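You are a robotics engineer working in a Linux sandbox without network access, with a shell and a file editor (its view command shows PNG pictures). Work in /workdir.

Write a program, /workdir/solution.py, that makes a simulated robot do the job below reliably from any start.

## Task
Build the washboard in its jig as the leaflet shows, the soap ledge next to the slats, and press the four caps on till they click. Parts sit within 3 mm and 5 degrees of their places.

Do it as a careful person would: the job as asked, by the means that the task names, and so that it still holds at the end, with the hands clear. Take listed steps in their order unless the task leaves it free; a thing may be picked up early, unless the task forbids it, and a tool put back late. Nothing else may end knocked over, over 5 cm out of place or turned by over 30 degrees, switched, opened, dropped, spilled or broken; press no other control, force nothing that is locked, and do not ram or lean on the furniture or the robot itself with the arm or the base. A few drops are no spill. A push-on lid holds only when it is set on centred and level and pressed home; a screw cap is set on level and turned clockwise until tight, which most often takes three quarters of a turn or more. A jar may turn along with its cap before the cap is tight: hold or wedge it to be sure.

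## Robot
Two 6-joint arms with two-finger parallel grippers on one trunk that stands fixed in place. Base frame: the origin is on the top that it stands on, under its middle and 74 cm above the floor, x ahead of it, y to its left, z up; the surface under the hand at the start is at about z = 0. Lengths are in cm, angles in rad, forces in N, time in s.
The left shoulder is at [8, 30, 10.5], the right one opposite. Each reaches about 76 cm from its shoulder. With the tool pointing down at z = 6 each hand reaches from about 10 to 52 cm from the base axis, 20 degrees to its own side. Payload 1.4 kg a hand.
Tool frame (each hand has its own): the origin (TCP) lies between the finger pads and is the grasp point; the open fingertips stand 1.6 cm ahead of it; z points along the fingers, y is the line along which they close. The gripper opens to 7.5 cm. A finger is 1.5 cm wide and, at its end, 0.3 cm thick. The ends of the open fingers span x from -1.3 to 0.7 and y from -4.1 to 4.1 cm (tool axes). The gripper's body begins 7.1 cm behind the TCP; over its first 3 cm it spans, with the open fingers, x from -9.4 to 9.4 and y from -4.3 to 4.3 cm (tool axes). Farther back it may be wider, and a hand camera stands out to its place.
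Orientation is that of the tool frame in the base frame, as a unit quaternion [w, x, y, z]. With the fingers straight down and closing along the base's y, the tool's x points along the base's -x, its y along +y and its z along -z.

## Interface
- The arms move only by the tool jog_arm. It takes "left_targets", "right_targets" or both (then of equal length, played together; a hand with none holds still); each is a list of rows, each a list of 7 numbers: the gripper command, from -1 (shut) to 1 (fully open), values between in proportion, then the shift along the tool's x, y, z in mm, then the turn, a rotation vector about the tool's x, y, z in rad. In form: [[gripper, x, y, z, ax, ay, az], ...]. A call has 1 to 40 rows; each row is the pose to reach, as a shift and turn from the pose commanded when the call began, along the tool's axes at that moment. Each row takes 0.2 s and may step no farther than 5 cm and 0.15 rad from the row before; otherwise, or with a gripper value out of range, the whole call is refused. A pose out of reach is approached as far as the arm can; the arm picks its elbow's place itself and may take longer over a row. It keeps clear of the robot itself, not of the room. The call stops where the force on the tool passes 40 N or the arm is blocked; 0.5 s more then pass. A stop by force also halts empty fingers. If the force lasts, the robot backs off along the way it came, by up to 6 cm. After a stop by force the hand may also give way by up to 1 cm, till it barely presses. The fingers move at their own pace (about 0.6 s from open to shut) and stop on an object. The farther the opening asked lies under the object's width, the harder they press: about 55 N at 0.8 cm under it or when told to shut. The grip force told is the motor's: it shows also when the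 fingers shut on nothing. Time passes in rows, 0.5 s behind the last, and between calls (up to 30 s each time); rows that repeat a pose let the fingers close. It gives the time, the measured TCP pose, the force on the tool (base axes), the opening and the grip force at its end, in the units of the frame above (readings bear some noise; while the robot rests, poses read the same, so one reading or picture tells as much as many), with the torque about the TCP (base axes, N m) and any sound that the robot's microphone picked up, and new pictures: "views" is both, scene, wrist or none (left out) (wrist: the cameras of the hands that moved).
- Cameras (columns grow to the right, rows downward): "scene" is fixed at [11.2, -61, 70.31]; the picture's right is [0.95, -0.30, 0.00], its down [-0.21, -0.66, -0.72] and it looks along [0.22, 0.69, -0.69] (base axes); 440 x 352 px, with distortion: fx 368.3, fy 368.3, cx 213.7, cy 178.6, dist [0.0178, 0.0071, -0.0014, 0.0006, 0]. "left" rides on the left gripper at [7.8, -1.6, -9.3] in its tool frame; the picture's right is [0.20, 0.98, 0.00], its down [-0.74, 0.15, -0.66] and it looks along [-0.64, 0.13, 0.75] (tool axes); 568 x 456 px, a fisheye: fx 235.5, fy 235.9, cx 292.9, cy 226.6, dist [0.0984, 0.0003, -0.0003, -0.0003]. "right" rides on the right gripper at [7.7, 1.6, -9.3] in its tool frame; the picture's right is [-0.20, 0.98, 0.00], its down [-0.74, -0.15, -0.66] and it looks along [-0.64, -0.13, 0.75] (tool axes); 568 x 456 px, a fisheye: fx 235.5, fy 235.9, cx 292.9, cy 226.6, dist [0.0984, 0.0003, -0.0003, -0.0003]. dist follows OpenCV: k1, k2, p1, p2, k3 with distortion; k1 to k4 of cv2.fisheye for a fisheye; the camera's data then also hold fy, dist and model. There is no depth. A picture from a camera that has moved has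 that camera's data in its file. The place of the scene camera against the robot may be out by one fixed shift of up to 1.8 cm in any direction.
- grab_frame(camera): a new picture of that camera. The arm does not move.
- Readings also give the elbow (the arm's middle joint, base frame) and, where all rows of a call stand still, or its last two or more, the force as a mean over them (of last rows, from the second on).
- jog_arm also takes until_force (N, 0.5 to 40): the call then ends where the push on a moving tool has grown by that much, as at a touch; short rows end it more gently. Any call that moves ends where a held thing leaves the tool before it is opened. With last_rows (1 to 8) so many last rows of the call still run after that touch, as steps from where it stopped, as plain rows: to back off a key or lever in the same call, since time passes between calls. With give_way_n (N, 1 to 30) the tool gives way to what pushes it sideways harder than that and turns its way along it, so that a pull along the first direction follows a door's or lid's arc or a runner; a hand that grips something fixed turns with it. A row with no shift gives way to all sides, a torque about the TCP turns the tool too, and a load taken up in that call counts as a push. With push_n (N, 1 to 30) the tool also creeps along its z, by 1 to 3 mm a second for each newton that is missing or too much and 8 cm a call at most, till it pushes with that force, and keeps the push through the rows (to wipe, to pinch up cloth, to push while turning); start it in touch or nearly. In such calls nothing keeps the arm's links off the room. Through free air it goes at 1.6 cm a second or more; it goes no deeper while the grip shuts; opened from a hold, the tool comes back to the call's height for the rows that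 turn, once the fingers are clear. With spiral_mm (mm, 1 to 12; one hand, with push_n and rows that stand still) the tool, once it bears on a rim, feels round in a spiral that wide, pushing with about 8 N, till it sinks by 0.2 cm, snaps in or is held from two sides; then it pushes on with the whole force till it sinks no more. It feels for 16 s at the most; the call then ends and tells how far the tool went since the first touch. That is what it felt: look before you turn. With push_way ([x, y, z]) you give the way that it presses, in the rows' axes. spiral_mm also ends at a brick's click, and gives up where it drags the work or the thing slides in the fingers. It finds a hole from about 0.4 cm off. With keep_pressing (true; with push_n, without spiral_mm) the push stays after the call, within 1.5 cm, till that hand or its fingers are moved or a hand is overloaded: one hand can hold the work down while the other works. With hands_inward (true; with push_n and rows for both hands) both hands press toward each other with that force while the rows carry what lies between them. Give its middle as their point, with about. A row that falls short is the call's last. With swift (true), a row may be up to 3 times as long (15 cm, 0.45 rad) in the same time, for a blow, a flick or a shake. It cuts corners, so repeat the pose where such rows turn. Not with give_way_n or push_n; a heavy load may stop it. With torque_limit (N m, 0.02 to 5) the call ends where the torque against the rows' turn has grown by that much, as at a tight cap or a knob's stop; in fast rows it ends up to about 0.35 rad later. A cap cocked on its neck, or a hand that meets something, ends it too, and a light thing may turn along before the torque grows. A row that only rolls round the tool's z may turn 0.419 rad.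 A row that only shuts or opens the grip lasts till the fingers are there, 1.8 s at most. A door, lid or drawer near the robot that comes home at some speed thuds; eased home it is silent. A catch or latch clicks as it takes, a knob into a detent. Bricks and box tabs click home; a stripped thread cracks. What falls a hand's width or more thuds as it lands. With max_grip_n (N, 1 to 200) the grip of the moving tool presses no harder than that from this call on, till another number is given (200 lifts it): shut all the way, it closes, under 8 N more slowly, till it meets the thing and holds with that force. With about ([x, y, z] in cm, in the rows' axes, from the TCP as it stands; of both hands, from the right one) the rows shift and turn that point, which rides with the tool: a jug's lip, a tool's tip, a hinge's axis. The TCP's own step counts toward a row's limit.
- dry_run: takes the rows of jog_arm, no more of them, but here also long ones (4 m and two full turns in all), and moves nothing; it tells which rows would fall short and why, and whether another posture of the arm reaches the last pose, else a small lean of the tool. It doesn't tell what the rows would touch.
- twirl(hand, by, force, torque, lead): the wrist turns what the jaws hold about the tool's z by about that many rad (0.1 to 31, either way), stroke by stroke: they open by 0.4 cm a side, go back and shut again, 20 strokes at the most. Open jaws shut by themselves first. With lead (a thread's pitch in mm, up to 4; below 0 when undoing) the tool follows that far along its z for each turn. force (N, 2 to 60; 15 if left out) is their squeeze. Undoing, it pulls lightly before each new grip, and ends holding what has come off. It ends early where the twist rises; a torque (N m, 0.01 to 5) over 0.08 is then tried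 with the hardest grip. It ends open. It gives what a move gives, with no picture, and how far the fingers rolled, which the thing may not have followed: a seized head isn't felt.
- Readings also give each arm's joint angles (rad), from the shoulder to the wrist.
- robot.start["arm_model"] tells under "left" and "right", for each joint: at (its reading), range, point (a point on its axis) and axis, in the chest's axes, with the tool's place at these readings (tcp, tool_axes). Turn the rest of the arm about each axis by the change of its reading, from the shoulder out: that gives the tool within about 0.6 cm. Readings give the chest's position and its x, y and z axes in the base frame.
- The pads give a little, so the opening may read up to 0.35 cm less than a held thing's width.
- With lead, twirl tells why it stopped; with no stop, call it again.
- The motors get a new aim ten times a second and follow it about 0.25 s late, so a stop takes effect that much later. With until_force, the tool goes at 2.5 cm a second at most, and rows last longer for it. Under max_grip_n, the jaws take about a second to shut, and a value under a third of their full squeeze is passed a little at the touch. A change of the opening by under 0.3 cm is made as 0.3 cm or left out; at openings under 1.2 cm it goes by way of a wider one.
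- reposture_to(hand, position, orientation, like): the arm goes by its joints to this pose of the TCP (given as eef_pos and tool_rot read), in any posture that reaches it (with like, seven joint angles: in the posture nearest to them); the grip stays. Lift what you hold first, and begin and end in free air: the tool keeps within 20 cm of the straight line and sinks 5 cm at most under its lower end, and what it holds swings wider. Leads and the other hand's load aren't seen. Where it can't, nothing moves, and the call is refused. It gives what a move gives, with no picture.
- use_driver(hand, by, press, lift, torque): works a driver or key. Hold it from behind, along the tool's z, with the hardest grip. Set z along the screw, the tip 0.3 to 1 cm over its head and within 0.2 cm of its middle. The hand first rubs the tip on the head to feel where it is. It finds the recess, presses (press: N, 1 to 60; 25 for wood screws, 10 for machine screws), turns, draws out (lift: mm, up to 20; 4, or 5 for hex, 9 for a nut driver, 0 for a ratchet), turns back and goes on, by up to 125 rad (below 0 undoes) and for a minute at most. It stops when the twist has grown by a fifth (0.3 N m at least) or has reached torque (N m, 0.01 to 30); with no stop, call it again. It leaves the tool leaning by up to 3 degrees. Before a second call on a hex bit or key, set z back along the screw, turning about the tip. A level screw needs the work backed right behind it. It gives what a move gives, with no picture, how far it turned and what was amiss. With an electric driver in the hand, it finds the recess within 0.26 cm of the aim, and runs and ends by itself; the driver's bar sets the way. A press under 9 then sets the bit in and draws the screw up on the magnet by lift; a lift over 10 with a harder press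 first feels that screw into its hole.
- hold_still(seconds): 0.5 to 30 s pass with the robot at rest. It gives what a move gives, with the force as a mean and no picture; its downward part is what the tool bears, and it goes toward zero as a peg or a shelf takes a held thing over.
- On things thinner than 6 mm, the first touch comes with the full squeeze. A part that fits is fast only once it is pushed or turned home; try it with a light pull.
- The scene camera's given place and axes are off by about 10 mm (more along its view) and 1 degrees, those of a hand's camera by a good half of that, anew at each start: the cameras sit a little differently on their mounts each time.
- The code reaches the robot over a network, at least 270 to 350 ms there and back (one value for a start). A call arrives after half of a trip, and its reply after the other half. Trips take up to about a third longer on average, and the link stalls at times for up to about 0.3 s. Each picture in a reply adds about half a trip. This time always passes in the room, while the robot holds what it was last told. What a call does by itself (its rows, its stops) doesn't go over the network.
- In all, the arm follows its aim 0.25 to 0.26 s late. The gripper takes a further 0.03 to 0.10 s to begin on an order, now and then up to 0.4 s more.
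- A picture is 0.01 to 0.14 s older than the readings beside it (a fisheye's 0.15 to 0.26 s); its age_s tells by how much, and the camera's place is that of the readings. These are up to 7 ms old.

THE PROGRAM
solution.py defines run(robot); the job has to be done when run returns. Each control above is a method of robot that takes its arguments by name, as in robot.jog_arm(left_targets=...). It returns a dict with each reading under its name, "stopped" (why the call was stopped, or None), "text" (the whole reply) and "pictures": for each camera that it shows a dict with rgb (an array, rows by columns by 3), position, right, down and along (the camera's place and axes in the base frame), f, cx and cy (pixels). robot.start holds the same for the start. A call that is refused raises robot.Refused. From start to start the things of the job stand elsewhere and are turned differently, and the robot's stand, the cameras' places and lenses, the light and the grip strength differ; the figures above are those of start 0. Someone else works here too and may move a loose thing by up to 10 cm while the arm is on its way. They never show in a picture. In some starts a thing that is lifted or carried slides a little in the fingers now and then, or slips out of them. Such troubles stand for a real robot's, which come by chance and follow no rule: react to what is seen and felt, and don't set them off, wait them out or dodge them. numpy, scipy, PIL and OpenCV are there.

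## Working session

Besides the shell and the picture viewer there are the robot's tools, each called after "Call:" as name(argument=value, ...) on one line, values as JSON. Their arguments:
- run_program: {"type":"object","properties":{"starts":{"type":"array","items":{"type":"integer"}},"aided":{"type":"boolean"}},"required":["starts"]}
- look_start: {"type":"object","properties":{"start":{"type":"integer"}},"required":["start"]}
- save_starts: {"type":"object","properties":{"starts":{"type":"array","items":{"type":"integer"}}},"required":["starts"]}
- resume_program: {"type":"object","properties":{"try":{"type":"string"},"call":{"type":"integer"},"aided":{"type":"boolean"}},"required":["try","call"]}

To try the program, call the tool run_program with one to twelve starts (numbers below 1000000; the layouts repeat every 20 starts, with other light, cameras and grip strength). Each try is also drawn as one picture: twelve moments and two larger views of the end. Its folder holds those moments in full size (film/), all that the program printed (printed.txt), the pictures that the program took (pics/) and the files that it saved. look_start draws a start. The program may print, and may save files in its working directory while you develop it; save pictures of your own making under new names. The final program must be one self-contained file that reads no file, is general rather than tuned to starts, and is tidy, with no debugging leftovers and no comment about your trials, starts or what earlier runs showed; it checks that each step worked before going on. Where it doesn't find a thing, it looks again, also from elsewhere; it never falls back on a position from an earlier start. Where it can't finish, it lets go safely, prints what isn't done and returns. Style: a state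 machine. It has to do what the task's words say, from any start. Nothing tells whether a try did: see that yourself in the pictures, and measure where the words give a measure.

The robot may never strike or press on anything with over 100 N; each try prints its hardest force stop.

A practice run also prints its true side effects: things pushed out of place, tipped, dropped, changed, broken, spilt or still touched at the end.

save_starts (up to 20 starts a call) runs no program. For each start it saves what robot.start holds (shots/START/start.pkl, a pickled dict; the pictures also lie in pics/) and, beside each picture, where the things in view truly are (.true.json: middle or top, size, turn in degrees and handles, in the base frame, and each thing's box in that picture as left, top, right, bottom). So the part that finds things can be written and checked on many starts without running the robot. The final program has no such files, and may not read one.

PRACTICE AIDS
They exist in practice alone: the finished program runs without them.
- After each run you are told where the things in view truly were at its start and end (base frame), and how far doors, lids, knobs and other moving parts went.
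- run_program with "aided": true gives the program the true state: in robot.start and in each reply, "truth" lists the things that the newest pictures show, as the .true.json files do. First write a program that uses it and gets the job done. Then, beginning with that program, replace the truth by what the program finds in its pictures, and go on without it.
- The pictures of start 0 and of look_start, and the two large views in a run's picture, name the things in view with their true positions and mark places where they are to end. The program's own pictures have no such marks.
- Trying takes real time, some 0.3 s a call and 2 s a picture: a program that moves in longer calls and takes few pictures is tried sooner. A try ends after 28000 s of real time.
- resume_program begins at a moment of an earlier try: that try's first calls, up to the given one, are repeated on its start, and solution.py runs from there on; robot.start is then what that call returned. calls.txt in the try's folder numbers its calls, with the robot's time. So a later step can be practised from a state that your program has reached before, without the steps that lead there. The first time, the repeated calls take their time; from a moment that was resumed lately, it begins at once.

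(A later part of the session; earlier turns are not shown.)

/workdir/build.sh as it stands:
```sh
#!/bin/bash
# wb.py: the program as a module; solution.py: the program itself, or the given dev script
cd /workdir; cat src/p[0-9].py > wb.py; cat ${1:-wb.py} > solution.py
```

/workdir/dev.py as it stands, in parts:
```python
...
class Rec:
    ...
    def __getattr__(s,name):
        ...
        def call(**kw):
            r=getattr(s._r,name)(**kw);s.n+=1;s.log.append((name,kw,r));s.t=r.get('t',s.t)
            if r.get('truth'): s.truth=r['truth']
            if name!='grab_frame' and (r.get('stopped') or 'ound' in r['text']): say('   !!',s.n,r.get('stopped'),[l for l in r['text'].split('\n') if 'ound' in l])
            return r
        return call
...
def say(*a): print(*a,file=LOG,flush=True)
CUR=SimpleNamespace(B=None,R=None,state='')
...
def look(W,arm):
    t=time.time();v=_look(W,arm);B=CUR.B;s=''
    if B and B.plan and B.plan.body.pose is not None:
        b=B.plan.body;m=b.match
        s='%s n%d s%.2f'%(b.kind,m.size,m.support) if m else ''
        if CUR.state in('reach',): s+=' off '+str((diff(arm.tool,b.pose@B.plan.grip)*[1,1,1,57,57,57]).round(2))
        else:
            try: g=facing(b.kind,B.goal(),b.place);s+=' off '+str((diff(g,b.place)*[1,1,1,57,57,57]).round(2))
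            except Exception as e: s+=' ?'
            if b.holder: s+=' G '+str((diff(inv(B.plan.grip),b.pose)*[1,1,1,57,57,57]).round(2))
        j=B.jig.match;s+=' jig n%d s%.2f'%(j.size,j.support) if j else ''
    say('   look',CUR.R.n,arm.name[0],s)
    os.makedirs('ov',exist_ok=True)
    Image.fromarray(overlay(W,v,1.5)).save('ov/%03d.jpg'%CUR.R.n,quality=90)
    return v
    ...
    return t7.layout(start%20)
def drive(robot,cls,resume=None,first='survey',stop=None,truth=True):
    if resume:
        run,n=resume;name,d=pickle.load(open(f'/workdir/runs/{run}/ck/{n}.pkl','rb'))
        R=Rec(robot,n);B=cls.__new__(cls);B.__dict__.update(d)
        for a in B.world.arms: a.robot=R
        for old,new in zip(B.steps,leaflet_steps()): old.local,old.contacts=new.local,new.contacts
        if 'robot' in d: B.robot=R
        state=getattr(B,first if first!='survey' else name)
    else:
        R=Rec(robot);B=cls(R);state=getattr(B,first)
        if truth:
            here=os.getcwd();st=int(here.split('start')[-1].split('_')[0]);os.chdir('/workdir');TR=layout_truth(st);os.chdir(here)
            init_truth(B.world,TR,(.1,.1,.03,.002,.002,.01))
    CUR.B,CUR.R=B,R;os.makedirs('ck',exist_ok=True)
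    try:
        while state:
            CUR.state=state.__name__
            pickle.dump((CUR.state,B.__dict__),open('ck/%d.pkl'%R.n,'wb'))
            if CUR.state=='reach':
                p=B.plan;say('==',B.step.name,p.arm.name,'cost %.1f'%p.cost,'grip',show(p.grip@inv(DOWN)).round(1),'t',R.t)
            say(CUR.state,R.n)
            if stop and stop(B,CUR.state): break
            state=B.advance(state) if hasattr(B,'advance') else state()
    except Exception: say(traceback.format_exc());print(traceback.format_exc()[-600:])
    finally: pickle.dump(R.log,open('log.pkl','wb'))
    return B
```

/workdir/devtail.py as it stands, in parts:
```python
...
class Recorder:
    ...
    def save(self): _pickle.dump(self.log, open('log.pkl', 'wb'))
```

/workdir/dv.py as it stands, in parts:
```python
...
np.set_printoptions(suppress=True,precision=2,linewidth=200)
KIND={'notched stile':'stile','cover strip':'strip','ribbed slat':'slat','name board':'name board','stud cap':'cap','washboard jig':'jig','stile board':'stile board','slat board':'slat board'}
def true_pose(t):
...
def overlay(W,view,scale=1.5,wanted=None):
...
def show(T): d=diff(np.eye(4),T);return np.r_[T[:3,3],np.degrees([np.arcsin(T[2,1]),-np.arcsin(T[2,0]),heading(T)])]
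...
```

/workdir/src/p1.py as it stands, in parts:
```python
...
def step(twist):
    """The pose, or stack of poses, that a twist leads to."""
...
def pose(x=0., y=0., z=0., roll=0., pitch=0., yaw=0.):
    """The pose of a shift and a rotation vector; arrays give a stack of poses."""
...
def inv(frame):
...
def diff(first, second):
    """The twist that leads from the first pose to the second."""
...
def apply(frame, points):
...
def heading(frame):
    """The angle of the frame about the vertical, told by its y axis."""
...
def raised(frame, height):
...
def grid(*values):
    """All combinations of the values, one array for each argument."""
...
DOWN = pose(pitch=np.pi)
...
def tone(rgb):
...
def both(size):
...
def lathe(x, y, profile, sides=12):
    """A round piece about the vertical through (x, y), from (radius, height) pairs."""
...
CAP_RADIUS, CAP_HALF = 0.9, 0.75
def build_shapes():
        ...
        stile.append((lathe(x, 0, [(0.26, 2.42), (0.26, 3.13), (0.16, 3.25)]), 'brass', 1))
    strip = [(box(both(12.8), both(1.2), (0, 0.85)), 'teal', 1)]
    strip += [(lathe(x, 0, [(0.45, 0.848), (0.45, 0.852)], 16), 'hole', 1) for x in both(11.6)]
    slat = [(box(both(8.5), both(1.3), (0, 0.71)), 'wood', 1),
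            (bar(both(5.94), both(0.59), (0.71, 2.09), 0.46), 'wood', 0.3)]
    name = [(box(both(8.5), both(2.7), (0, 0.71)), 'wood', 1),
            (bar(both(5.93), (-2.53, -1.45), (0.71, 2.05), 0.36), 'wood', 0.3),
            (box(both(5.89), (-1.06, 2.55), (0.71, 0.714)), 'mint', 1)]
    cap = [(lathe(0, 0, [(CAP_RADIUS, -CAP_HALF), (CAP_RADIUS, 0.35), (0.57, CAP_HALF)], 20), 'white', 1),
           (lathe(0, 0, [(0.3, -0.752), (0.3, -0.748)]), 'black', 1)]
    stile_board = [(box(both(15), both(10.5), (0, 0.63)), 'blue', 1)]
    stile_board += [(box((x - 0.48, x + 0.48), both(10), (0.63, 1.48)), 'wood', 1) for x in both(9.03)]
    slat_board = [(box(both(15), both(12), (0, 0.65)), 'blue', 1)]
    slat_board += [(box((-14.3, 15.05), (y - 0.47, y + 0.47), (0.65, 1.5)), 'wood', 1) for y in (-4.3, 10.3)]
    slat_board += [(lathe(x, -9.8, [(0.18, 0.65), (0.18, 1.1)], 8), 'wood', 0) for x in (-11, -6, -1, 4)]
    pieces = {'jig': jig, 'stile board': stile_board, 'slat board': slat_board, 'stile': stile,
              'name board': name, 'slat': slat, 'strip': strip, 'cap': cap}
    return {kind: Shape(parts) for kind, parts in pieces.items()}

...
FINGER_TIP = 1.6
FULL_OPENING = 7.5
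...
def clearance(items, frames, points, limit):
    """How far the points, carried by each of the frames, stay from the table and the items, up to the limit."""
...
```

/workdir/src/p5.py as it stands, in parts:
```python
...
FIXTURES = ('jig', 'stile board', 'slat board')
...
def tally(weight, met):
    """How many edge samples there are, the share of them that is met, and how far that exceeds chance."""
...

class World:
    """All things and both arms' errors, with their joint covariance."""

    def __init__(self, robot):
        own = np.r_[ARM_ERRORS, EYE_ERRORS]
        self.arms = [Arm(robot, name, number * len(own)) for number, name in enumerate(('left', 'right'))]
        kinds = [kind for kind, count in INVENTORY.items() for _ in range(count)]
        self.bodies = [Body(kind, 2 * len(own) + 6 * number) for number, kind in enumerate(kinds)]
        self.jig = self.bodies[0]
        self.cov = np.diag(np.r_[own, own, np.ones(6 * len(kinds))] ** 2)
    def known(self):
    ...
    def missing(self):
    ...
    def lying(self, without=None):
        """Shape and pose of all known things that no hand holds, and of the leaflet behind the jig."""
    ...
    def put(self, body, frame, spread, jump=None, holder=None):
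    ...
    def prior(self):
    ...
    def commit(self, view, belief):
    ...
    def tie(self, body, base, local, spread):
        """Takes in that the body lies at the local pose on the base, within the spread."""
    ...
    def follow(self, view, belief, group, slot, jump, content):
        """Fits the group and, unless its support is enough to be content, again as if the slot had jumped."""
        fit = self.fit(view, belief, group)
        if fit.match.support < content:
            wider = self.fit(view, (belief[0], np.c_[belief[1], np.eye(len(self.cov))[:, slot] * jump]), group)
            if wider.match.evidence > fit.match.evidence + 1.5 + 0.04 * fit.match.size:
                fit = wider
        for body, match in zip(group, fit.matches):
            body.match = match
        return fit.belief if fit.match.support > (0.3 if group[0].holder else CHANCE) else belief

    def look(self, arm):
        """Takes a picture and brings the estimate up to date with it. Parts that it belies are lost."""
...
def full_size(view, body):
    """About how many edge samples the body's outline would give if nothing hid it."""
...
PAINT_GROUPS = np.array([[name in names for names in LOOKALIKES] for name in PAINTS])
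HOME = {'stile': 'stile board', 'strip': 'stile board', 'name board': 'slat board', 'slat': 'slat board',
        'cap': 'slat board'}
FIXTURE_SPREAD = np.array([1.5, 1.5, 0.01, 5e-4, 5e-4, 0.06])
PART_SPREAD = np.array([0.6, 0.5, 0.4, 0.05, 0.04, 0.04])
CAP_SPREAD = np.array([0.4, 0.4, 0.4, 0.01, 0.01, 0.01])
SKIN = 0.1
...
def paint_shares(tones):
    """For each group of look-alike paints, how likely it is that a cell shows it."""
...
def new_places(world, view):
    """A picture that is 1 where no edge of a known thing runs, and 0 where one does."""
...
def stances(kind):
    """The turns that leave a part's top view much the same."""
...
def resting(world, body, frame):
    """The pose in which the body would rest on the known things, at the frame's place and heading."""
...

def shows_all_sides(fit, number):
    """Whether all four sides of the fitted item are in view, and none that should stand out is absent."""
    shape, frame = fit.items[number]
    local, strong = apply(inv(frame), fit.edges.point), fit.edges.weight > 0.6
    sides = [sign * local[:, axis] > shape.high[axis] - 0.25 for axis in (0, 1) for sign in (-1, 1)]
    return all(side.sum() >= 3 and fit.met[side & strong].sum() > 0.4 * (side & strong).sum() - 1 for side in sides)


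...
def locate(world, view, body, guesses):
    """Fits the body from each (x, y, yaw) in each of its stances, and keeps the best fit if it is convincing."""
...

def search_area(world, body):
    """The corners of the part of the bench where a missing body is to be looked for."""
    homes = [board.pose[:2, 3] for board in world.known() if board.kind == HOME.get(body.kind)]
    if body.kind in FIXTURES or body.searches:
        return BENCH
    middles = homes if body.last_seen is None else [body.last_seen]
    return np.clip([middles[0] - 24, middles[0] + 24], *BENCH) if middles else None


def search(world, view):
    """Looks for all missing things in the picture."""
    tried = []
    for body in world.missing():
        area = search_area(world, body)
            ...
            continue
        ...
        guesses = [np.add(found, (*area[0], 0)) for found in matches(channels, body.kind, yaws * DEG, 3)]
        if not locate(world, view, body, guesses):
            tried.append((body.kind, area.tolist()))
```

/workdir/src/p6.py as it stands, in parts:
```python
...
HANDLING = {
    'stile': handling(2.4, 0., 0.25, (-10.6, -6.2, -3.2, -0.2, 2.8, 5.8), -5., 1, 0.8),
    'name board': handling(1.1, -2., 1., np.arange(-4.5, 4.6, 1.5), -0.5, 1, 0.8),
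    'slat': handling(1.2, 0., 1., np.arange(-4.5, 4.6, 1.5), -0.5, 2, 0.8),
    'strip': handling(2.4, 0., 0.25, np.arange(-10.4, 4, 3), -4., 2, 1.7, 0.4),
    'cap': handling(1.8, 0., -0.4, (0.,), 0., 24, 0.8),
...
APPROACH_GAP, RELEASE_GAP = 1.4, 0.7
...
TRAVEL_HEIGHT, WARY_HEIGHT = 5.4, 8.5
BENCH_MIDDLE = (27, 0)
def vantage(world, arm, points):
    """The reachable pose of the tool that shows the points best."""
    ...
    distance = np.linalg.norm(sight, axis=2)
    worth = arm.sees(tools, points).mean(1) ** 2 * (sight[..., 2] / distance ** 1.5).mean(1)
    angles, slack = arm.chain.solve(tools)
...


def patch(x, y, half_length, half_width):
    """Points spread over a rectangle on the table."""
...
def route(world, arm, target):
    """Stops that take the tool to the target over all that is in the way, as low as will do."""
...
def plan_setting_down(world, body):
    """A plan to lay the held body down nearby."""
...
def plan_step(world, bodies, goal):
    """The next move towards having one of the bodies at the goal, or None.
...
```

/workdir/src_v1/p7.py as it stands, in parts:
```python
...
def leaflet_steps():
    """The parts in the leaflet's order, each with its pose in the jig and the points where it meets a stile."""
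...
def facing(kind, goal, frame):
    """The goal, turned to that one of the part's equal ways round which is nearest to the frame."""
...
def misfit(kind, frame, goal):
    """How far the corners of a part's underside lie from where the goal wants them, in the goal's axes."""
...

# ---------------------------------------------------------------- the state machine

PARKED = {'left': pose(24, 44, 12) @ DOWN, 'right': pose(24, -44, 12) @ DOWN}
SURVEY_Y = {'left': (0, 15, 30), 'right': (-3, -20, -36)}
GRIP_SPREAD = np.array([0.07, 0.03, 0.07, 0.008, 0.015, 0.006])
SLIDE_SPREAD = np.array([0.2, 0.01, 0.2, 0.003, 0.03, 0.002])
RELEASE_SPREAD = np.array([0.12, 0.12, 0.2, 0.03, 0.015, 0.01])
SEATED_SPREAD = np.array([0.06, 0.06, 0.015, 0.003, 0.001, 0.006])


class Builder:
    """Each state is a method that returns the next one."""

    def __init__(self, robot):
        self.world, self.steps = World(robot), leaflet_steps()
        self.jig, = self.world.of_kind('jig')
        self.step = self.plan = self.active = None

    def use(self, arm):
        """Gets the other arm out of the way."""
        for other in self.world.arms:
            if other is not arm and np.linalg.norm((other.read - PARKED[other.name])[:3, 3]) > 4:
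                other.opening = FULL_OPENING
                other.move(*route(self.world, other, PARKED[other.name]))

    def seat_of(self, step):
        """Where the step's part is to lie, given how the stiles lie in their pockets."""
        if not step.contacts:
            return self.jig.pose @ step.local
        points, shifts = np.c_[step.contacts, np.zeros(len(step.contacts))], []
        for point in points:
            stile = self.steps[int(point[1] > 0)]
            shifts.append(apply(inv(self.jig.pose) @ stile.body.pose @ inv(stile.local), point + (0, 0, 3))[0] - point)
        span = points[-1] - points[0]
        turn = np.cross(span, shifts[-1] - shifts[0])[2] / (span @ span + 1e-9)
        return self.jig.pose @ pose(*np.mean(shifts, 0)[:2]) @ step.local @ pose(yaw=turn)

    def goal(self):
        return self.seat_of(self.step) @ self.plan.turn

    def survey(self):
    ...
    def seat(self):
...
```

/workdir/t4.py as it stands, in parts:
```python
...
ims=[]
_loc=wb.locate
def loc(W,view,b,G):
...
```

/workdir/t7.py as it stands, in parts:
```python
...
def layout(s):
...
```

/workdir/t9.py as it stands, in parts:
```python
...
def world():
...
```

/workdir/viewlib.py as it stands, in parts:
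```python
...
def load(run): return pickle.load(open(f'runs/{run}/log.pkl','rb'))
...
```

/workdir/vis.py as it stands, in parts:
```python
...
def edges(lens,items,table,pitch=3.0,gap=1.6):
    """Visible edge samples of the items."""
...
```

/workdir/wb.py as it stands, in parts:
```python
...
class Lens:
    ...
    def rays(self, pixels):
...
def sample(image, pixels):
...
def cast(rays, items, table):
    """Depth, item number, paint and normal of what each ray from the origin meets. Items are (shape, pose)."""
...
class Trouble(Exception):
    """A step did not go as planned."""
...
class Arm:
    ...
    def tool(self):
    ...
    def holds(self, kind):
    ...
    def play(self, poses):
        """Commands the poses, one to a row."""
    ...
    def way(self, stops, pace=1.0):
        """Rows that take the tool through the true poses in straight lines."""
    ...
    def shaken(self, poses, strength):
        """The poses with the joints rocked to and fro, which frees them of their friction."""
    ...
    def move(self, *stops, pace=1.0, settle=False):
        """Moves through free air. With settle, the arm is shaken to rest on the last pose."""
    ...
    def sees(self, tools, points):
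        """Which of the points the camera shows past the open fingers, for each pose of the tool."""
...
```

View /workdir/start0/pics/000_scene.png

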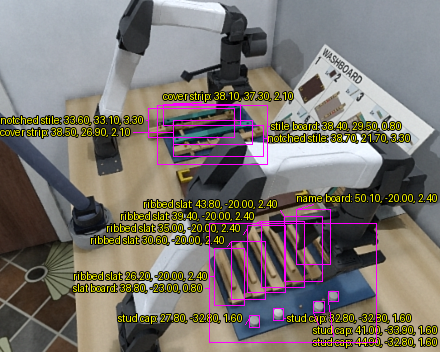

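```bash
cd /workdir && cat t7.py | head -20; python - <<'E'
import json,glob,numpy as np
from dv import *
import t7
for s in range(20):
    TR=t7.layout(s)
    j=[T for k,T in TR if k=='jig'][0]
    print(s,'jig',show(j)[[0,1,5]].round(0).astype(int).tolist(),' '.join('%s%s'%(k[:4]+k[-1],show(T)[[0,1,2,5] if k in('stile','cap') else [0,1,5]].round(1 if k=='cap' else 0).tolist()) for k,T in TR if k in('stile board','slat board','stile','name board')).replace('.0','').replace(', ',','), 'caps',' '.join('%.0f,%.0f,%.1f'%tuple(T[:3,3]) for k,T in TR if k=='cap'))
E
```

```text
from dv import *
def layout(s):
    th={}
    for k in(s,s+20):
      for c in ('scene','left','right'):
        for t in json.load(open(f'shots/{k}/pics/000_{c}.true.json'))['things']:
            if t['name'] in KIND: th[(t['name'],tuple(t['centre']))]=t
    TR=[true_pose(t) for t in th.values()]
    if not any(k=='slat board' for k,T in TR):
        S=[T for k,T in TR if k=='slat'];N=[T for k,T in TR if k=='name board']
        TR.append(('slat board',pose(N[0][0,3]-11.3 if N else min(T[0,3] for T in S)+12.6,S[0][1,3]-3,0)))
    if not any(k=='jig' for k,T in TR):
        T=[T for k,T in TR if k=='slat board'][0];TR.append(('jig',pose(T[0,3]-.3,T[1,3]+25.6,0)))
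    return TR
if __name__=='__main__':
  for s in range(20):
    W=World(SimpleNamespace(start=pickle.load(open(f'shots/{s}/start.pkl','rb'))));init_truth(W,layout(s));J=W.of_kind('jig')[0].pose;out=[];t=time.time()
    G=[('stile',pose(0,y,1.8)) for y in(-7.3,7.3)]+[('name board',pose(NAME_X,0,2.5,yaw=-np.pi/2))]+[('slat',pose(x,0,2.5,yaw=-np.pi/2)) for x in SLAT_X]+[('strip',pose(1.2,y,3.4)) for y in(-7.3,7.3)]+[('cap',pose(x,y,5.05)) for y in(7.3,-7.3) for x in STUD_X[::-1]]
    done=[]
    for k,g in G:
0 jig [38, 3, 0] stile[34,33,2,3] stile[39,22,2,2] named[50,-20,-90] stild[38,30,2] slatd[39,-23,-0] caps 28,-33,1.6 33,-33,1.6 41,-34,1.6 45,-33,1.6
1 jig [38, -6, 0] stile[36,21,2,-3] stile[36,10,2,-3] named[49,-30,-93] stild[36,18,-3] slatd[38,-32,-0] caps 26,-42,1.6 32,-42,1.6 36,-41,1.6 44,-50,0.9
2 jig [38, -7, 0] stile[28,24,2,176] stile[37,13,2,-0] named[50,-30,-90] slatd[39,-33,-0] stild[37,21,-0] caps 28,-43,1.6 33,-43,1.6 38,-43,1.6 43,-43,1.6
3 jig [38, -2, 0] stile[36,29,2,2] stile[36,18,2,2] named[50,-25,-91] slatd[38,-28,-1] stild[36,26,2] caps 28,-36,1.6 32,-38,1.6 37,-38,1.6 44,-39,1.6
4 jig [34, -12, 0] stile[33,14,2,3] stile[23,2,2,1] named[45,-35,-90] stild[33,12,3] slatd[34,-38,-0] caps 23,-48,1.6 29,-46,1.6 33,-48,1.6 39,-49,1.6
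5 jig [38, -7, 0] stile[36,21,2,11] stile[38,11,2,11] named[50,-30,-92] slatd[38,-32,-2] stild[37,19,11] caps 27,-42,1.6 33,-41,1.6 37,-42,1.6 47,-43,1.6
6 jig [34, -2, 0] stile[30,26,2,4] stile[31,16,2,4] named[45,-25,-90] slatd[34,-28,-0] stild[31,23,4] caps 21,-37,1.6 28,-38,1.6 33,-38,1.6 41,-37,1.6
7 jig [38, -8, 0] stile[36,22,2,-1] stile[36,11,2,-1] named[49,-30,-87] slatd[38,-33,3] stild[36,19,-1] caps 28,-44,1.6 33,-43,1.6 38,-43,1.6 42,-41,1.6
8 jig [38, -3, 0] stile[38,27,2,4] stile[38,16,2,4] named[50,-26,-90] slatd[38,-29,-0] stild[38,24,4] caps 27,-38,1.6 32,-38,1.6 37,-38,1.6 42,-38,1.6
9 jig [34, 3, 0] stile[31,30,2,2] stile[31,20,2,2] named[45,-20,-90] stild[31,27,2] slatd[34,-23,-0] caps 24,-32,1.6 28,-33,1.6 33,-33,1.6 38,-35,1.6
10 jig [38, -2, 0] stile[39,25,2,-0] stile[26,13,1,-179] named[50,-25,-90] slatd[39,-28,-0] stild[39,22,-0] caps 28,-38,1.6 34,-37,1.6 38,-38,1.6 43,-38,1.6
11 jig [38, 8, 0] stile[38,34,2,1] stile[38,24,2,1] named[50,-15,-92] stild[38,32,1] slatd[38,-18,-2] caps 27,-27,1.6 32,-28,1.6 37,-28,1.6 46,-26,1.6
12 jig [38, 3, 0] stile[29,31,2,3] stile[38,21,2,4] named[50,-20,-90] stild[38,28,4] slatd[39,-23,-0] caps 28,-33,1.6 33,-33,1.6 38,-33,1.6 43,-33,1.6
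13 jig [38, -2, 0] stile[38,28,2,-5] stile[37,17,2,-5] named[50,-25,-90] slatd[39,-28,-0] stild[38,25,-5] caps 28,-38,1.6 33,-38,1.6 39,-36,1.6 42,-36,1.6
14 jig [38, -7, 0] stile[38,24,2,-1] stile[37,13,2,-1] named[50,-30,-90] slatd[39,-33,-0] stild[38,21,-1] caps 27,-42,1.6 33,-43,1.6 38,-43,1.6 47,-42,1.6
15 jig [38, 3, 0] stile[36,31,2,12] stile[33,20,2,13] named[50,-20,-90] stild[37,29,12] slatd[39,-23,-0] caps 28,-33,1.6 34,-32,1.6 39,-32,1.6 43,-33,1.6
16 jig [34, -2, 0] stile[32,27,2,-2] stile[29,17,2,175] named[45,-25,-90] slatd[34,-28,-0] stild[32,25,-2] caps 23,-38,1.6 28,-38,1.6 33,-38,1.6 36,-38,1.6
17 jig [38, 3, 0] stile[38,32,2,-9] stile[36,22,2,-9] named[50,-20,-90] stild[37,29,-9] slatd[39,-23,-0] caps 28,-33,1.6 33,-33,1.6 39,-32,1.6 43,-38,0.8
18 jig [28, 3, 0] stile[27,32,2,2] stile[28,22,2,2] named[40,-20,-90] stild[27,30,2] slatd[29,-23,-0] caps 18,-33,1.6 23,-33,1.6 28,-33,1.6 32,-32,1.6
19 jig [38, -2, 0] stile[36,28,2,7] stile[37,18,2,7] named[50,-25,-90] slatd[39,-28,-0] stild[36,26,7] caps 28,-38,1.6 33,-38,1.6 38,-38,1.6 47,-41,0.9
```

```bash
cd /workdir && python - <<'E'
import re
p=open('src/p1.py').read()
old=p[p.index("    cap = [(lathe"):p.index("    stile_board = ")]
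new='''    dome = [(CAP_RADIUS, -CAP_HALF), (CAP_RADIUS, 0.45), (0.63, 0.603), (0.315, 0.713)]
    cap = [(lathe(0, 0, dome, 20), 'white', 1), (lathe(0, 0, [(0.3, -0.752), (0.3, -0.748)]), 'black', 1)]
'''
open('src/p1.py','w').write(p.replace(old,new))
p=open('src/p5.py').read()
old=p[p.index("def shows_all_sides"):p.index("def search_area")]
new='''def shows_its_sides(fit, number, axes):
    """Whether the fitted item's two sides across each of the axes are in view, and no side is belied."""
    shape, frame = fit.items[number]
    local, strong = apply(inv(frame), fit.edges.point), fit.edges.weight > 0.6
    sides = np.array([[sign * local[:, axis] > shape.high[axis] - 0.25 for sign in (-1, 1)] for axis in (0, 1)])
    support = (sides & strong) @ fit.met / np.maximum((sides & strong).sum(2), 1)
    belied = ((sides & strong).sum(2) > 1) & (support < 0.35)
    return (sides[axes].sum(2) > 3).all() and not belied.any() and (support[axes].max(1) > 0.55).all()


def shows_its_paints(view, fit, number):
    """Whether the picture has the right colours where the fitted item's middle and ends should be."""
    low, high = fit.edges.pixel.min(0), fit.edges.pixel.max(0)
    stride = np.sqrt(np.prod(high - low + 1)) / 60
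    pixels = np.c_[tuple(grid(np.arange(low[0], high[0], stride), np.arange(low[1], high[1], stride)))]
    rays, (shape, frame) = view.arm.lens.rays(pixels), fit.items[number]
    depth, who, paint, _ = cast(rays, fit.items, inv(view.camera))
    zones = np.digitize(apply(inv(frame), rays * depth[:, None])[:, 0], both(max(1, shape.high[0] - 2)))
    cells = ((zones == np.arange(3)[:, None]) & (who == number)).astype(float)
    shares, groups = paint_shares(tone(sample(view.image, pixels[None])))[0], PAINT_GROUPS[paint]
    return (cells @ ((shares - 0.4) * groups) >= -0.05 * cells.sum(1, keepdims=True)).all()


def trials(world, view, body, guesses):
    """Fits of the body from each (x, y, yaw) in each of its stances, the best first."""
    spread = FIXTURE_SPREAD if body.kind in FIXTURES else CAP_SPREAD if body.kind == 'cap' else PART_SPREAD
    before, cov, fits = body.pose, world.cov.copy(), []
    body.pose = None
    fresh = new_places(world, view)
    for (x, y, yaw), stance in itertools.product(guesses, stances(body.kind)):
        guess = resting(world, body, pose(x, y, yaw=yaw) @ stance)
        world.put(body, guess, spread, body.jump)
        fit = world.fit(view, world.prior(), [body])
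        fit.guess, fit.pose, fit.number = guess, guess @ step(fit.belief[0][body.slot]), 3 + world.known().index(body)
        fit.news = tally(fit.edges.weight * fresh[tuple(fit.edges.pixel.round().astype(int).T[::-1])], fit.met)
        fit.worth = fit.news.evidence + UPRIGHT_BONUS * (stance[2, 2] > 0.8)
        if fit.news.support > 0.5 and fit.news.size > 0.4 * full_size(view, body):
            fits.append(fit)
    body.pose, world.cov = before, cov
    return sorted(fits, key=lambda fit: -fit.worth)


def adopt(world, view, body, fit):
    body.pose, body.match = fit.guess, fit.match
    world.commit(view, fit.belief)


def convincing(world, view, body, fit):
    if body.kind in FIXTURES:
        return body.kind == 'jig' or shows_its_sides(fit, fit.number, [0, 1])
    return ((body.kind == 'cap' or shows_its_sides(fit, fit.number, [0])) and shows_its_paints(view, fit, fit.number)
            and clearance(world.lying(body), fit.pose, body.shape.outline, 0) > -0.4)


def reconsider(world, view, body):
    """Takes the body to be in another stance, or a notch farther along, if a close view clearly says so."""
    slides = [(x, 0, 0) for x in ((0, -3, 3) if body.kind == 'stile' else (0,))]
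    guesses = [(x, y, heading(body.pose)) for x, y, _ in apply(body.pose, slides)]
    best = max(trials(world, view, body, guesses), key=lambda fit: fit.match.evidence, default=None)
    if best and clearly_better(best.match, body.match):
        adopt(world, view, body, best)


'''
p=p.replace(old,new)
p=p.replace('''        if not locate(world, view, body, guesses):
            tried.append((body.kind, area.tolist()))''','''        best = next((fit for fit in trials(world, view, body, guesses) if convincing(world, view, body, fit)), None)
        if best:
            adopt(world, view, body, best)
        else:
            tried.append((body.kind, area.tolist()))''')
p=p.replace('''            if wider.match.evidence > fit.match.evidence + 1.5 + 0.04 * fit.match.size:''','''            if clearly_better(wider.match, fit.match):''')
p=p.replace('''class World:
''','''def clearly_better(match, other):
    return match.evidence > other.evidence + 1.5 + 0.04 * other.size


class World:
''')
p=p.replace("CAP_SPREAD = np.array([0.4, 0.4, 0.4, 0.01, 0.01, 0.01])","CAP_SPREAD = np.array([0.4, 0.4, 0.15, 0.01, 0.01, 0.01])\nUPRIGHT_BONUS = 2.")
open('src/p5.py','w').write(p)
t=open('t4.py').read()
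a=t.index('_loc=wb.locate');b=t.index("V='-v'")
t=t[:a]+'''_ad=wb.adopt
def ad(W,view,b,fit):
    _ad(W,view,b,fit)
    if V: print('    ',b.kind,show(b.pose),(int(fit.news.size),round(float(fit.news.size/full_size(view,b)),2),round(float(fit.news.support),2)))
    b.first=(fit.news.size/full_size(view,b),fit.news.support)
wb.adopt=ad
'''+t[b:]
open('t4.py','w').write(t)
E
./build.sh; python t4.py 008_start0 008_start2 008_start4 008_start10 009
```

```text
008_start0 14s min vis 0.69 sup 0.64 ['slat board', 'name board', 'stile', 'slat', 'slat', 'slat', 'slat', 'slat', 'cap', 'cap', 'cap', 'cap'] ['stile off [-4.7  11.31  0.03  0.01  0.    0.01] ([33.77 32.78  1.66  0.45  0.18  1.05])', 'slat MISSING', 'slat MISSING', 'slat MISSING', 'slat MISSING', 'slat MISSING', 'name board MISSING', 'cap MISSING', 'cap MISSING', 'cap MISSING', 'cap MISSING', 'slat board MISSING']
008_start2 22s min vis 0.54 sup 0.55 ['cap'] ['stile off [-2.98 -0.38  0.03 -0.01  0.    0.01] ([35.01 12.49  1.65 -0.56  0.17 -0.75])', 'cap off [ 4.95  0.39  0.35 -0.    0.   -3.12] ([ 27.93 -43.3    1.94  -0.01  -0.     0.  ])']
008_start4 11s min vis 0.58 sup 0.58 ['slat board', 'name board', 'slat', 'slat', 'slat', 'slat', 'slat', 'cap', 'cap', 'cap', 'cap'] ['stile off [-0.38 -0.34  0.02 -0.   -0.03 -3.14] ([  33.42   14.12    1.64    1.16   -0.09 -177.52])', 'slat MISSING', 'slat MISSING', 'slat MISSING', 'slat MISSING', 'slat MISSING', 'name board MISSING', 'cap MISSING', 'cap MISSING', 'cap MISSING', 'cap MISSING', 'slat board MISSING']
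008_start10 23s min vis 0.68 sup 0.53 [] ['cap off [-0.11  0.57 -0.1   0.    0.   -3.13] ([ 26.95 -38.18   1.5   -0.     0.01  -0.  ])', 'cap off [-0.59  0.04  0.02  1.44  1.04 -1.44] ([ 33.4  -37.79   1.62  -0.    89.99   0.01])', 'cap off [-0.15  0.45  0.51  1.2   1.22 -1.2 ] ([ 37.   -38.23   2.11   0.    89.98  90.  ])']
009_start3 21s min vis 0.68 sup 0.55 [] ['slat off [ 0.38 -0.53 -0.2  -0.03 -0.02  0.01] ([ 26.14 -25.23   1.4   -1.92  -1.08 -90.35])', 'cap off [ 0.2  -0.56 -0.11  0.   -0.    0.99] ([ 28.93 -36.84   1.49   0.    -0.01   0.  ])', 'cap off [ 0.35  0.39  0.47  1.2   1.22 -1.2 ] ([ 32.74 -38.14   2.06   0.    89.99  89.99])', 'cap off [-0.23  0.52 -0.13  0.   -0.   -1.96] ([ 44.9  -39.35   1.47   0.01   0.01  -0.  ])']
```

```bash
cd /workdir && grep -n "press\|snap\|!!" runs/011*/dev.txt | head -20; cat x2.py; python - <<'E'
import pickle,numpy as np
L=pickle.load(open('/workdir/runs/011_start3/log.pkl','rb'))
for n,k,r in L:
    if n!='grab_frame' and n!='start': print(n,{a:b for a,b in k.items() if 'targets' not in a},r['right_eef_pos'],r.get('right_mean force'),r['right_contact_force'],r.get('heard'),r['stopped'],r['right_width'])
print(r['text'])
E
```

```text
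1:press 267
4:10 ['t: 663.5', 'right_eef_pos: [50.94, 4.49, 5.88]', 'right_tool_rot: [0.253, -0.257, 0.93, 0.07]', 'right_contact_force: [6.4, 5.4, 11.1]', 'right_mean force: [4.97, 3.96, 9.53]', 'right_wrist_torque: [-0.05, 0.15, 0.04]', 'right_width: 1.65', 'right_gripper_force: 60.2', 'right_joint angles: [0.665, 0.937, 0.0, 0.764, 0.913, 1.634, 0.108]', 'right_elbow: [24.3, -15.59, 26.11]', "right joints allow a turn about the tool's z of: [1.92, -2.094]", 'heard: snap'] ['stopped', 'text', 't', 'chest position', 'chest axes', 'heard', 'truth', 'pictures']
import sys;sys.path.insert(0,'/workdir')
from dev import *
class B2(Builder):
    def press(s):
        w,arm,b=s.world,s.plan.arm,s.plan.body
        for f in (6,10,15,20,25,30):
            way=(arm.tool[:3,:3].T@[0,0,-1.]).tolist()
            r=arm.robot.jog_arm(right_targets=[[-1,0,0,0,0,0,0]]*8,push_n=f,push_way=way);arm.take(r)
            say(f,[l for l in r['text'].split('\n') if not l.startswith(('left','chest'))],[k for k in r if not k.startswith(('left','right'))])
            w.look(arm)
def run(robot): drive(robot,B2,resume=('010_start3',267))
jog_arm {'push_n': 6, 'push_way': [0.5100482445287099, 1.7419719678046734e-05, 0.8601457945893439]} [51.05, 4.4, 6.07] [6.42, 5.26, 5.74] [1.1, 1.0, 5.0] None None 1.65
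jog_arm {'push_n': 10, 'push_way': [0.5261479126272033, -0.0037913220868597526, 0.850384618813669]} [50.94, 4.49, 5.88] [4.97, 3.96, 9.53] [6.4, 5.4, 11.1] snap None 1.65
jog_arm {'push_n': 15, 'push_way': [0.5444993619470861, -0.0066526080922301965, 0.8387348732733051]} [50.99, 4.38, 5.71] [1.9, 1.57, 13.43] [-2.5, -1.9, 12.6] None None 1.65
jog_arm {'push_n': 20, 'push_way': [0.5658180608539518, -0.010155653911310528, 0.8244675765032283]} [51.03, 4.43, 5.6] [-1.95, -1.14, 17.77] [-2.2, -1.8, 19.0] None None 1.65
jog_arm {'push_n': 25, 'push_way': [0.5872454074929927, -0.014142036546353608, 0.8092853848802104]} [51.04, 4.4, 5.47] [-5.24, -3.71, 22.63] [-7.3, -6.0, 22.6] None None 1.65
jog_arm {'push_n': 30, 'push_way': [0.6051300172176572, -0.016056677480855115, 0.79596472620992]} [51.02, 4.41, 4.8] [-9.57, -6.82, 26.91] [-12.2, -8.3, 26.6] None None 1.65
taken
```

```bash
cd /workdir && python - <<'E'
p=open('src/p5.py').read()
p=p.replace("        fit.worth = fit.news.evidence + UPRIGHT_BONUS * (stance[2, 2] > 0.8)\n","")
p=p.replace("    return sorted(fits, key=lambda fit: -fit.worth)","    return sorted(fits, key=lambda fit: (fit.pose[2, 2] < 0.8, -fit.news.evidence))")
p=p.replace("in each of its stances, the best first.","in each of its stances: upright ones first, and then the best.")
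p=p.replace("\nUPRIGHT_BONUS = 2.","")
open('src/p5.py','w').write(p)
p=open('src/p6.py').read()
p=p.replace("worth = arm.sees(tools, points).mean(1) ** 2 *","worth = arm.sees(tools, points).mean(1) ** 4 *")
open('src/p6.py','w').write(p)
p=open('src/p7.py').read()
p=p[:p.index("# ---------------------------------------------------------------- the state machine")]
p+='''# ---------------------------------------------------------------- the state machine

PARKED = {'left': pose(24, 44, 12) @ DOWN, 'right': pose(24, -44, 12) @ DOWN}
BOARD_SIDE = {'stile board': (0, 26), 'slat board': (0, -26)}
SWEEP = [(x, y, 11, 10) for y in (0, -16, 16, -32, 32, -48, 44) for x in (40, 22)]
AROUND = [(0, 0, 17, 14), (8, -7, 10, 9), (8, 7, 10, 9), (-8, 7, 10, 9), (-8, -7, 10, 9), (0, -16, 14, 9), (0, 16, 14, 9)]
GRIP_SPREAD = np.array([0.07, 0.03, 0.07, 0.008, 0.015, 0.006])
RELEASE_SPREAD = np.array([0.12, 0.12, 0.2, 0.03, 0.015, 0.01])
SEATED_SPREAD = np.array([0.06, 0.06, 0.015, 0.003, 0.001, 0.006])
NUDGE = np.array([0.5, 0.5, 0.2, 0.02, 0.02, 0.05])
SLIDE = np.array([0.5, 0.02, 0.4, 0.005, 0.1, 0.005])
SEAT_TOLERANCE = 0.4
FULL_PRESS = 27
MOST_TRIES = 14


class Builder:
    """Each state is a method that returns the next one, or raises Trouble."""

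    def __init__(self, robot):
        self.robot, self.world, self.steps = robot, World(robot), leaflet_steps()
        self.step, self.plan, self.arm = self.steps[0], None, self.world.arms[0]

    def advance(self, state):
        try:
            return state()
        except (Trouble, self.robot.Refused) as trouble:
            print(f'{self.step.name}, {state.__name__}: {trouble}')
            self.step.tries += 1
            if state == self.give_up:
                return None
            return self.recover if self.step.tries < MOST_TRIES else self.give_up

    def use(self, arm):
        """Gets the other arm out of the way."""
        for self.arm in self.world.arms:
            if self.arm is not arm and np.linalg.norm((self.arm.read - PARKED[self.arm.name])[:3, 3]) > 4:
                self.arm.opening = FULL_OPENING
                self.arm.move(*route(self.world, self.arm, PARKED[self.arm.name]))
        self.arm = arm

    def scan(self, arm, x, y, half_length, half_width):
        """Looks at a part of the bench, and there for whatever is missing."""
        self.use(arm)
        arm.opening = FULL_OPENING
        arm.move(*route(self.world, arm, vantage(self.world, arm, patch(x, y, half_length, half_width))))
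        search(self.world, self.world.look(arm))

    def places_to_look(self, body):
        """Where to look for a missing body: first about the place where it belongs or last was, then all over."""
        world = self.world
        homes = [board.pose[:2, 3] for board in world.known() if board.kind == HOME.get(body.kind)]
        if body.last_seen is not None:
            x, y = body.last_seen
        elif body.kind in BOARD_SIDE:
            x, y = world.jig.pose[:2, 3] + BOARD_SIDE[body.kind]
        else:
            x, y = homes[0] if homes else BENCH_MIDDLE
        return [(x + dx, y + dy, *size) for dx, dy, *size in AROUND] + SWEEP

    def seat_of(self, step):
        """Where the step's part is to lie, given how the stiles lie in their pockets."""
        jig = self.world.jig.pose
        if not step.contacts:
            return jig @ step.local
        points, shifts = np.c_[step.contacts, np.zeros(len(step.contacts))], []
        for point in points:
            stile = self.steps[int(point[1] > 0)]
            shifts.append(apply(inv(jig) @ stile.body.pose @ inv(stile.local), point + (0, 0, 3))[0] - point)
        span = points[-1] - points[0]
        turn = np.cross(span, shifts[-1] - shifts[0])[2] / (span @ span + 1e-9)
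        return jig @ pose(*np.mean(shifts, 0)[:2]) @ step.local @ pose(yaw=turn)

    def goal(self):
        """Where the part in hand is to lie."""
        plan = self.plan
        return facing(plan.body.kind, self.seat_of(self.step), plan.end) if plan.purpose == 'seat' else plan.end

    def heights(self):
        """From how far over its goal the part in hand may touch, and from how far it is let go."""
        how = HANDLING[self.plan.body.kind]
        return (how.entry, how.drop) if self.plan.purpose == 'seat' else (0.3, 0)

    def sits(self, step, body):
        return np.abs(misfit(body.kind, body.place, self.seat_of(step))).max() < SEAT_TOLERANCE

    def survey(self):
        """Finds the jig, and shows it to both arms so that their errors are known against it."""
        world = self.world
        left, right = world.arms
        if world.jig.pose is None:
            return self.find
        x, y = world.jig.pose[:2, 3]
        for arm, side, half_width in ((left, 0, 12), (left, 26, 13), (right, -5, 12), (right, -26, 14)):
            self.scan(arm, x, y + side, 17, half_width)
        self.surveyed = True
        return self.choose

    def find(self):
        """Takes one more look for the missing thing that has been looked for least."""
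        world = self.world
        wanted = [body for body in world.missing() if body is world.jig or world.jig.pose is not None]
        body = min(wanted, key=lambda body: body.searches)
        places = self.places_to_look(body)
        if body.searches >= len(places):
            raise Trouble(f'no {body.kind} is to be found')
        place = places[body.searches]
        for other in wanted:
            other.searches += self.places_to_look(other) == places
        self.scan(world.arms[int(place[1] < -2)], *place)
        return self.choose if self.surveyed else self.survey

    def choose(self):
        """Takes up the leaflet's next step, and plans a move towards it."""
        world = self.world
        undone = [step for step in self.steps if not step.body]
        if not undone:
            return self.finish
        self.step, self.plan = undone[0], None
        if any(body.searches < len(AROUND) for body in world.missing()):
            return self.find
        spare = [body for body in world.known() if body.kind == self.step.kind and not body.built_in]
        self.plan = plan_step(world, spare, raised(self.seat_of(self.step), HANDLING[self.step.kind].drop))
        if self.plan:
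            return self.reach
        if not world.missing():
            raise Trouble('no part can be gripped')
        return self.find

    def lies_as_planned(self, view, planned):
        """Whether the part to be gripped is still where the plan has it. If it is gone, the view is searched."""
        world, body = self.world, self.plan.body
        if body.pose is not None and body.match.support < 0.45:
            world.lose(body)
        if body.pose is None:
            search(world, view)
            return False
        return np.abs(misfit(body.kind, body.pose, planned)).max() < 1

    def reach(self):
        """Brings the open fingers about the part, looking on the way down."""
        world, arm, body, grip = self.world, self.plan.arm, self.plan.body, self.plan.grip
        self.use(arm)
        arm.opening, planned = FULL_OPENING, body.pose
        arm.move(*route(world, arm, raised(body.pose @ grip, 4)))
        body.jump = NUDGE
        view = world.look(arm)
        if body.pose is not None:
            reconsider(world, view, body)
        if not self.lies_as_planned(view, planned):
            return self.choose
        arm.opening = HANDLING[body.kind].width + APPROACH_GAP
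        for height in (2, 0, 0):
            arm.move(raised(body.pose @ grip, height), pace=0.3, settle=True)
            if not self.lies_as_planned(world.look(arm), planned):
                raise Trouble('the part is not where it was')
            if np.abs(diff(arm.tool, body.pose @ grip)[:3]).max() < 0.12:
                break
        return self.grip

    def grip(self):
        """Shuts the fingers, which squares the part between them."""
        arm, body = self.arm, self.plan.body
        off = diff(self.plan.grip, inv(body.pose) @ arm.tool) * (1, 0, 1, 0, 1, 0)
        arm.grip(0)
        if not arm.holds(body.kind):
            raise Trouble('the fingers missed the part')
        self.world.put(body, inv(self.plan.grip @ step(off)), GRIP_SPREAD, SLIDE, arm)
        return self.carry

    def carry(self):
        """Lifts the part and takes it over its goal."""
        world, arm, body = self.world, self.arm, self.plan.body
        arm.move(raised(arm.tool, 1.5), pace=0.3)
        world.look(arm)
        hover = raised(self.goal(), self.heights()[0] + 1.5)
        arm.move(*route(world, arm, hover @ inv(body.pose)), pace=0.7, settle=True)
        world.look(arm)
        return self.align

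    def align(self):
        """Brings the part to just over where it first touches."""
        world, arm, body = self.world, self.arm, self.plan.body
        for _ in range(2):
            arm.move(raised(self.goal(), self.heights()[0] + 0.35) @ inv(body.pose), pace=0.3, settle=True)
            world.look(arm)
            if np.abs(misfit(body.kind, body.place, self.goal())[:, :2]).max() < 0.1:
                break
        return self.lower

    def lower(self):
        """Lowers the part with a slight shaking, which lets it find its seat."""
        world, arm, body = self.world, self.arm, self.plan.body
        entry, drop = self.heights()
        full = entry + 0.55 - drop
        depths = np.r_[np.linspace(0.1, 0.65, 14), np.linspace(0.75, full, 6), [full] * 4]
        arm.play(arm.shaken(pose(z=-depths) @ arm.command, np.r_[[0.6] * 22, 0, 0]))
        world.look(arm)
        if self.plan.purpose != 'seat':
            return self.release
        if misfit(body.kind, body.place, self.goal())[:, 2].max() > drop + 0.3:
            self.step.tries += 1
            if self.step.tries % 4 == 0:
                raise Trouble('the part does not go in')
            return self.align
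        return self.press if body.kind == 'cap' else self.release

    def press(self):
        """Presses the cap ever harder till it clicks."""
        arm = self.arm
        arm.heard, rest = '', arm.command
        for depth in np.arange(1, 11) * 0.8:
            arm.play(pose(z=-depth + np.array([0.4, 0, 0, 0])) @ rest)
            if arm.heard or arm.push > FULL_PRESS:
                break
        arm.play(pose(z=-np.linspace(depth, -0.2, 6)) @ rest)
        if not arm.heard:
            raise Trouble('the cap did not click')
        self.world.look(arm)
        return self.release

    def release(self):
        """Lets go and draws the hand up."""
        world, arm, body = self.world, self.arm, self.plan.body
        world.put(body, raised(body.place, -self.heights()[1]), RELEASE_SPREAD, NUDGE)
        arm.grip(HANDLING[body.kind].width + RELEASE_GAP)
        arm.move(raised(arm.tool, 2.5), pace=0.3)
        arm.opening = FULL_OPENING
        arm.move(raised(arm.tool, 2))
        return self.check

    def check(self):
        """Looks where the part has come to lie, and ticks off the step if that is its seat."""
        world, body = self.world, self.plan.body
        if self.plan.purpose == 'tip':
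            world.lose(body)
        search(world, world.look(self.arm))
        if self.plan.purpose != 'seat':
            self.step.tries += 1
            return self.choose
        if body.pose is None or body.match.support < 0.45 or not self.sits(self.step, body):
            raise Trouble('the part does not sit')
        world.tie(body, world.jig, facing(body.kind, self.step.local, inv(world.jig.pose) @ body.pose), SEATED_SPREAD)
        self.step.body, body.built_in, body.jump = body, True, None
        return self.choose

    def recover(self):
        """Gets the hand clear after trouble. A part that is still held is laid down, to be gripped afresh."""
        world, arm = self.world, self.arm
        if arm.load and not arm.holds(arm.load.kind):
            world.lose(arm.load)
        if arm.load:
            self.plan = plan_setting_down(world, arm.load) or self.plan
            return self.carry
        arm.grip(max(arm.opening, arm.width + APPROACH_GAP if arm.opening == 0 else 0))
        arm.move(raised(arm.tool, np.clip(WARY_HEIGHT + FINGER_TIP - arm.tool[2, 3], 0.1, 6)), pace=0.5)
        return self.choose if self.surveyed else self.survey

    def finish(self):
        self.use(None)
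        print('The washboard is built.')

    def give_up(self):
        """Lays down what the hand holds, gets the hands clear, and tells what is left to do."""
        print('Not done:', ', '.join(step.name for step in self.steps if not step.body))
        self.use(None)


def run(robot):
    builder = Builder(robot)
    state = builder.survey
    while state:
        state = builder.advance(state)
'''
p=p.replace("        self.step, self.plan, self.arm = self.steps[0], None, self.world.arms[0]\n","        self.step, self.plan, self.arm, self.surveyed = self.steps[0], None, self.world.arms[0], False\n")
open('src/p7.py','w').write(p)
d=open('dev.py').read()
d=d.replace("j=B.jig.match","j=W.jig.match")
d=d.replace("p=B.plan;say('==',B.step.name,p.arm.name,","p=B.plan;say('==',B.step.name,p.arm.name,p.purpose,'at',show(p.body.pose).round(1),")
d=d.replace("def drive(robot,cls,resume=None,first='survey',stop=None,truth=True):","""_adopt=wb.adopt
def adopt(W,view,b,fit):
    was=b.pose is not None;_adopt(W,view,b,fit)
    say('   %s'%('RECONSIDER' if was else 'found'),b.kind,show(b.pose).round(1),'n%d s%.2f'%(fit.news.size,fit.news.support))
    Image.fromarray(overlay(W,view,1.5)).save('ov/%03d.jpg'%CUR.R.n,quality=90)
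wb.adopt=adopt
_lose=World.lose
def lose(W,b):
    say('   LOSE',b.kind,show(b.place).round(1),'n%d s%.2f'%(b.match.size,b.match.support));_lose(W,b)
World.lose=lose
wb.print=lambda *a:say('   TROUBLE',*a)
def drive(robot,cls,resume=None,first='survey',stop=None,truth=False):""")
d=d.replace("or 'ound' in r['text']): say('   !!',s.n,r.get('stopped'),[l for l in r['text'].split('\\n') if 'ound' in l])","or r.get('heard')): say('   !!',s.n,r.get('stopped'),r.get('heard'))")
d=d.replace("say(CUR.state,R.n)","say(CUR.state,R.n,'cpu %.0f'%time.process_time() if CUR.state in('reach','finish','choose') else '')")
open('dev.py','w').write(d)
open('x3.py','w').write('''import sys;sys.path.insert(0,'/workdir')
from dev import *
def run(robot): drive(robot,Builder,stop=lambda B,s:s=='reach')
''')
open('x0.py','w').write('''import sys;sys.path.insert(0,'/workdir')
from dev import *
def run(robot): drive(robot,Builder)
''')
E
./build.sh x3.py; python -c "import wb"; grep -n "ound" dev.py
```

```text
28:        if CUR.state in('reach',): s+=' off '+str((diff(arm.tool,b.pose@B.plan.grip)*[1,1,1,57,57,57]).round(2))
30:            try: g=facing(b.kind,B.goal(),b.place);s+=' off '+str((diff(g,b.place)*[1,1,1,57,57,57]).round(2))
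32:            if b.holder: s+=' G '+str((diff(inv(B.plan.grip),b.pose)*[1,1,1,57,57,57]).round(2))
45:    say('   %s'%('RECONSIDER' if was else 'found'),b.kind,show(b.pose).round(1),'n%d s%.2f'%(fit.news.size,fit.news.support))
50:    say('   LOSE',b.kind,show(b.place).round(1),'n%d s%.2f'%(b.match.size,b.match.support));_lose(W,b)
72:                p=B.plan;say('==',B.step.name,p.arm.name,p.purpose,'at',show(p.body.pose).round(1),'cost %.1f'%p.cost,'grip',show(p.grip@inv(DOWN)).round(1),'t',R.t)
```

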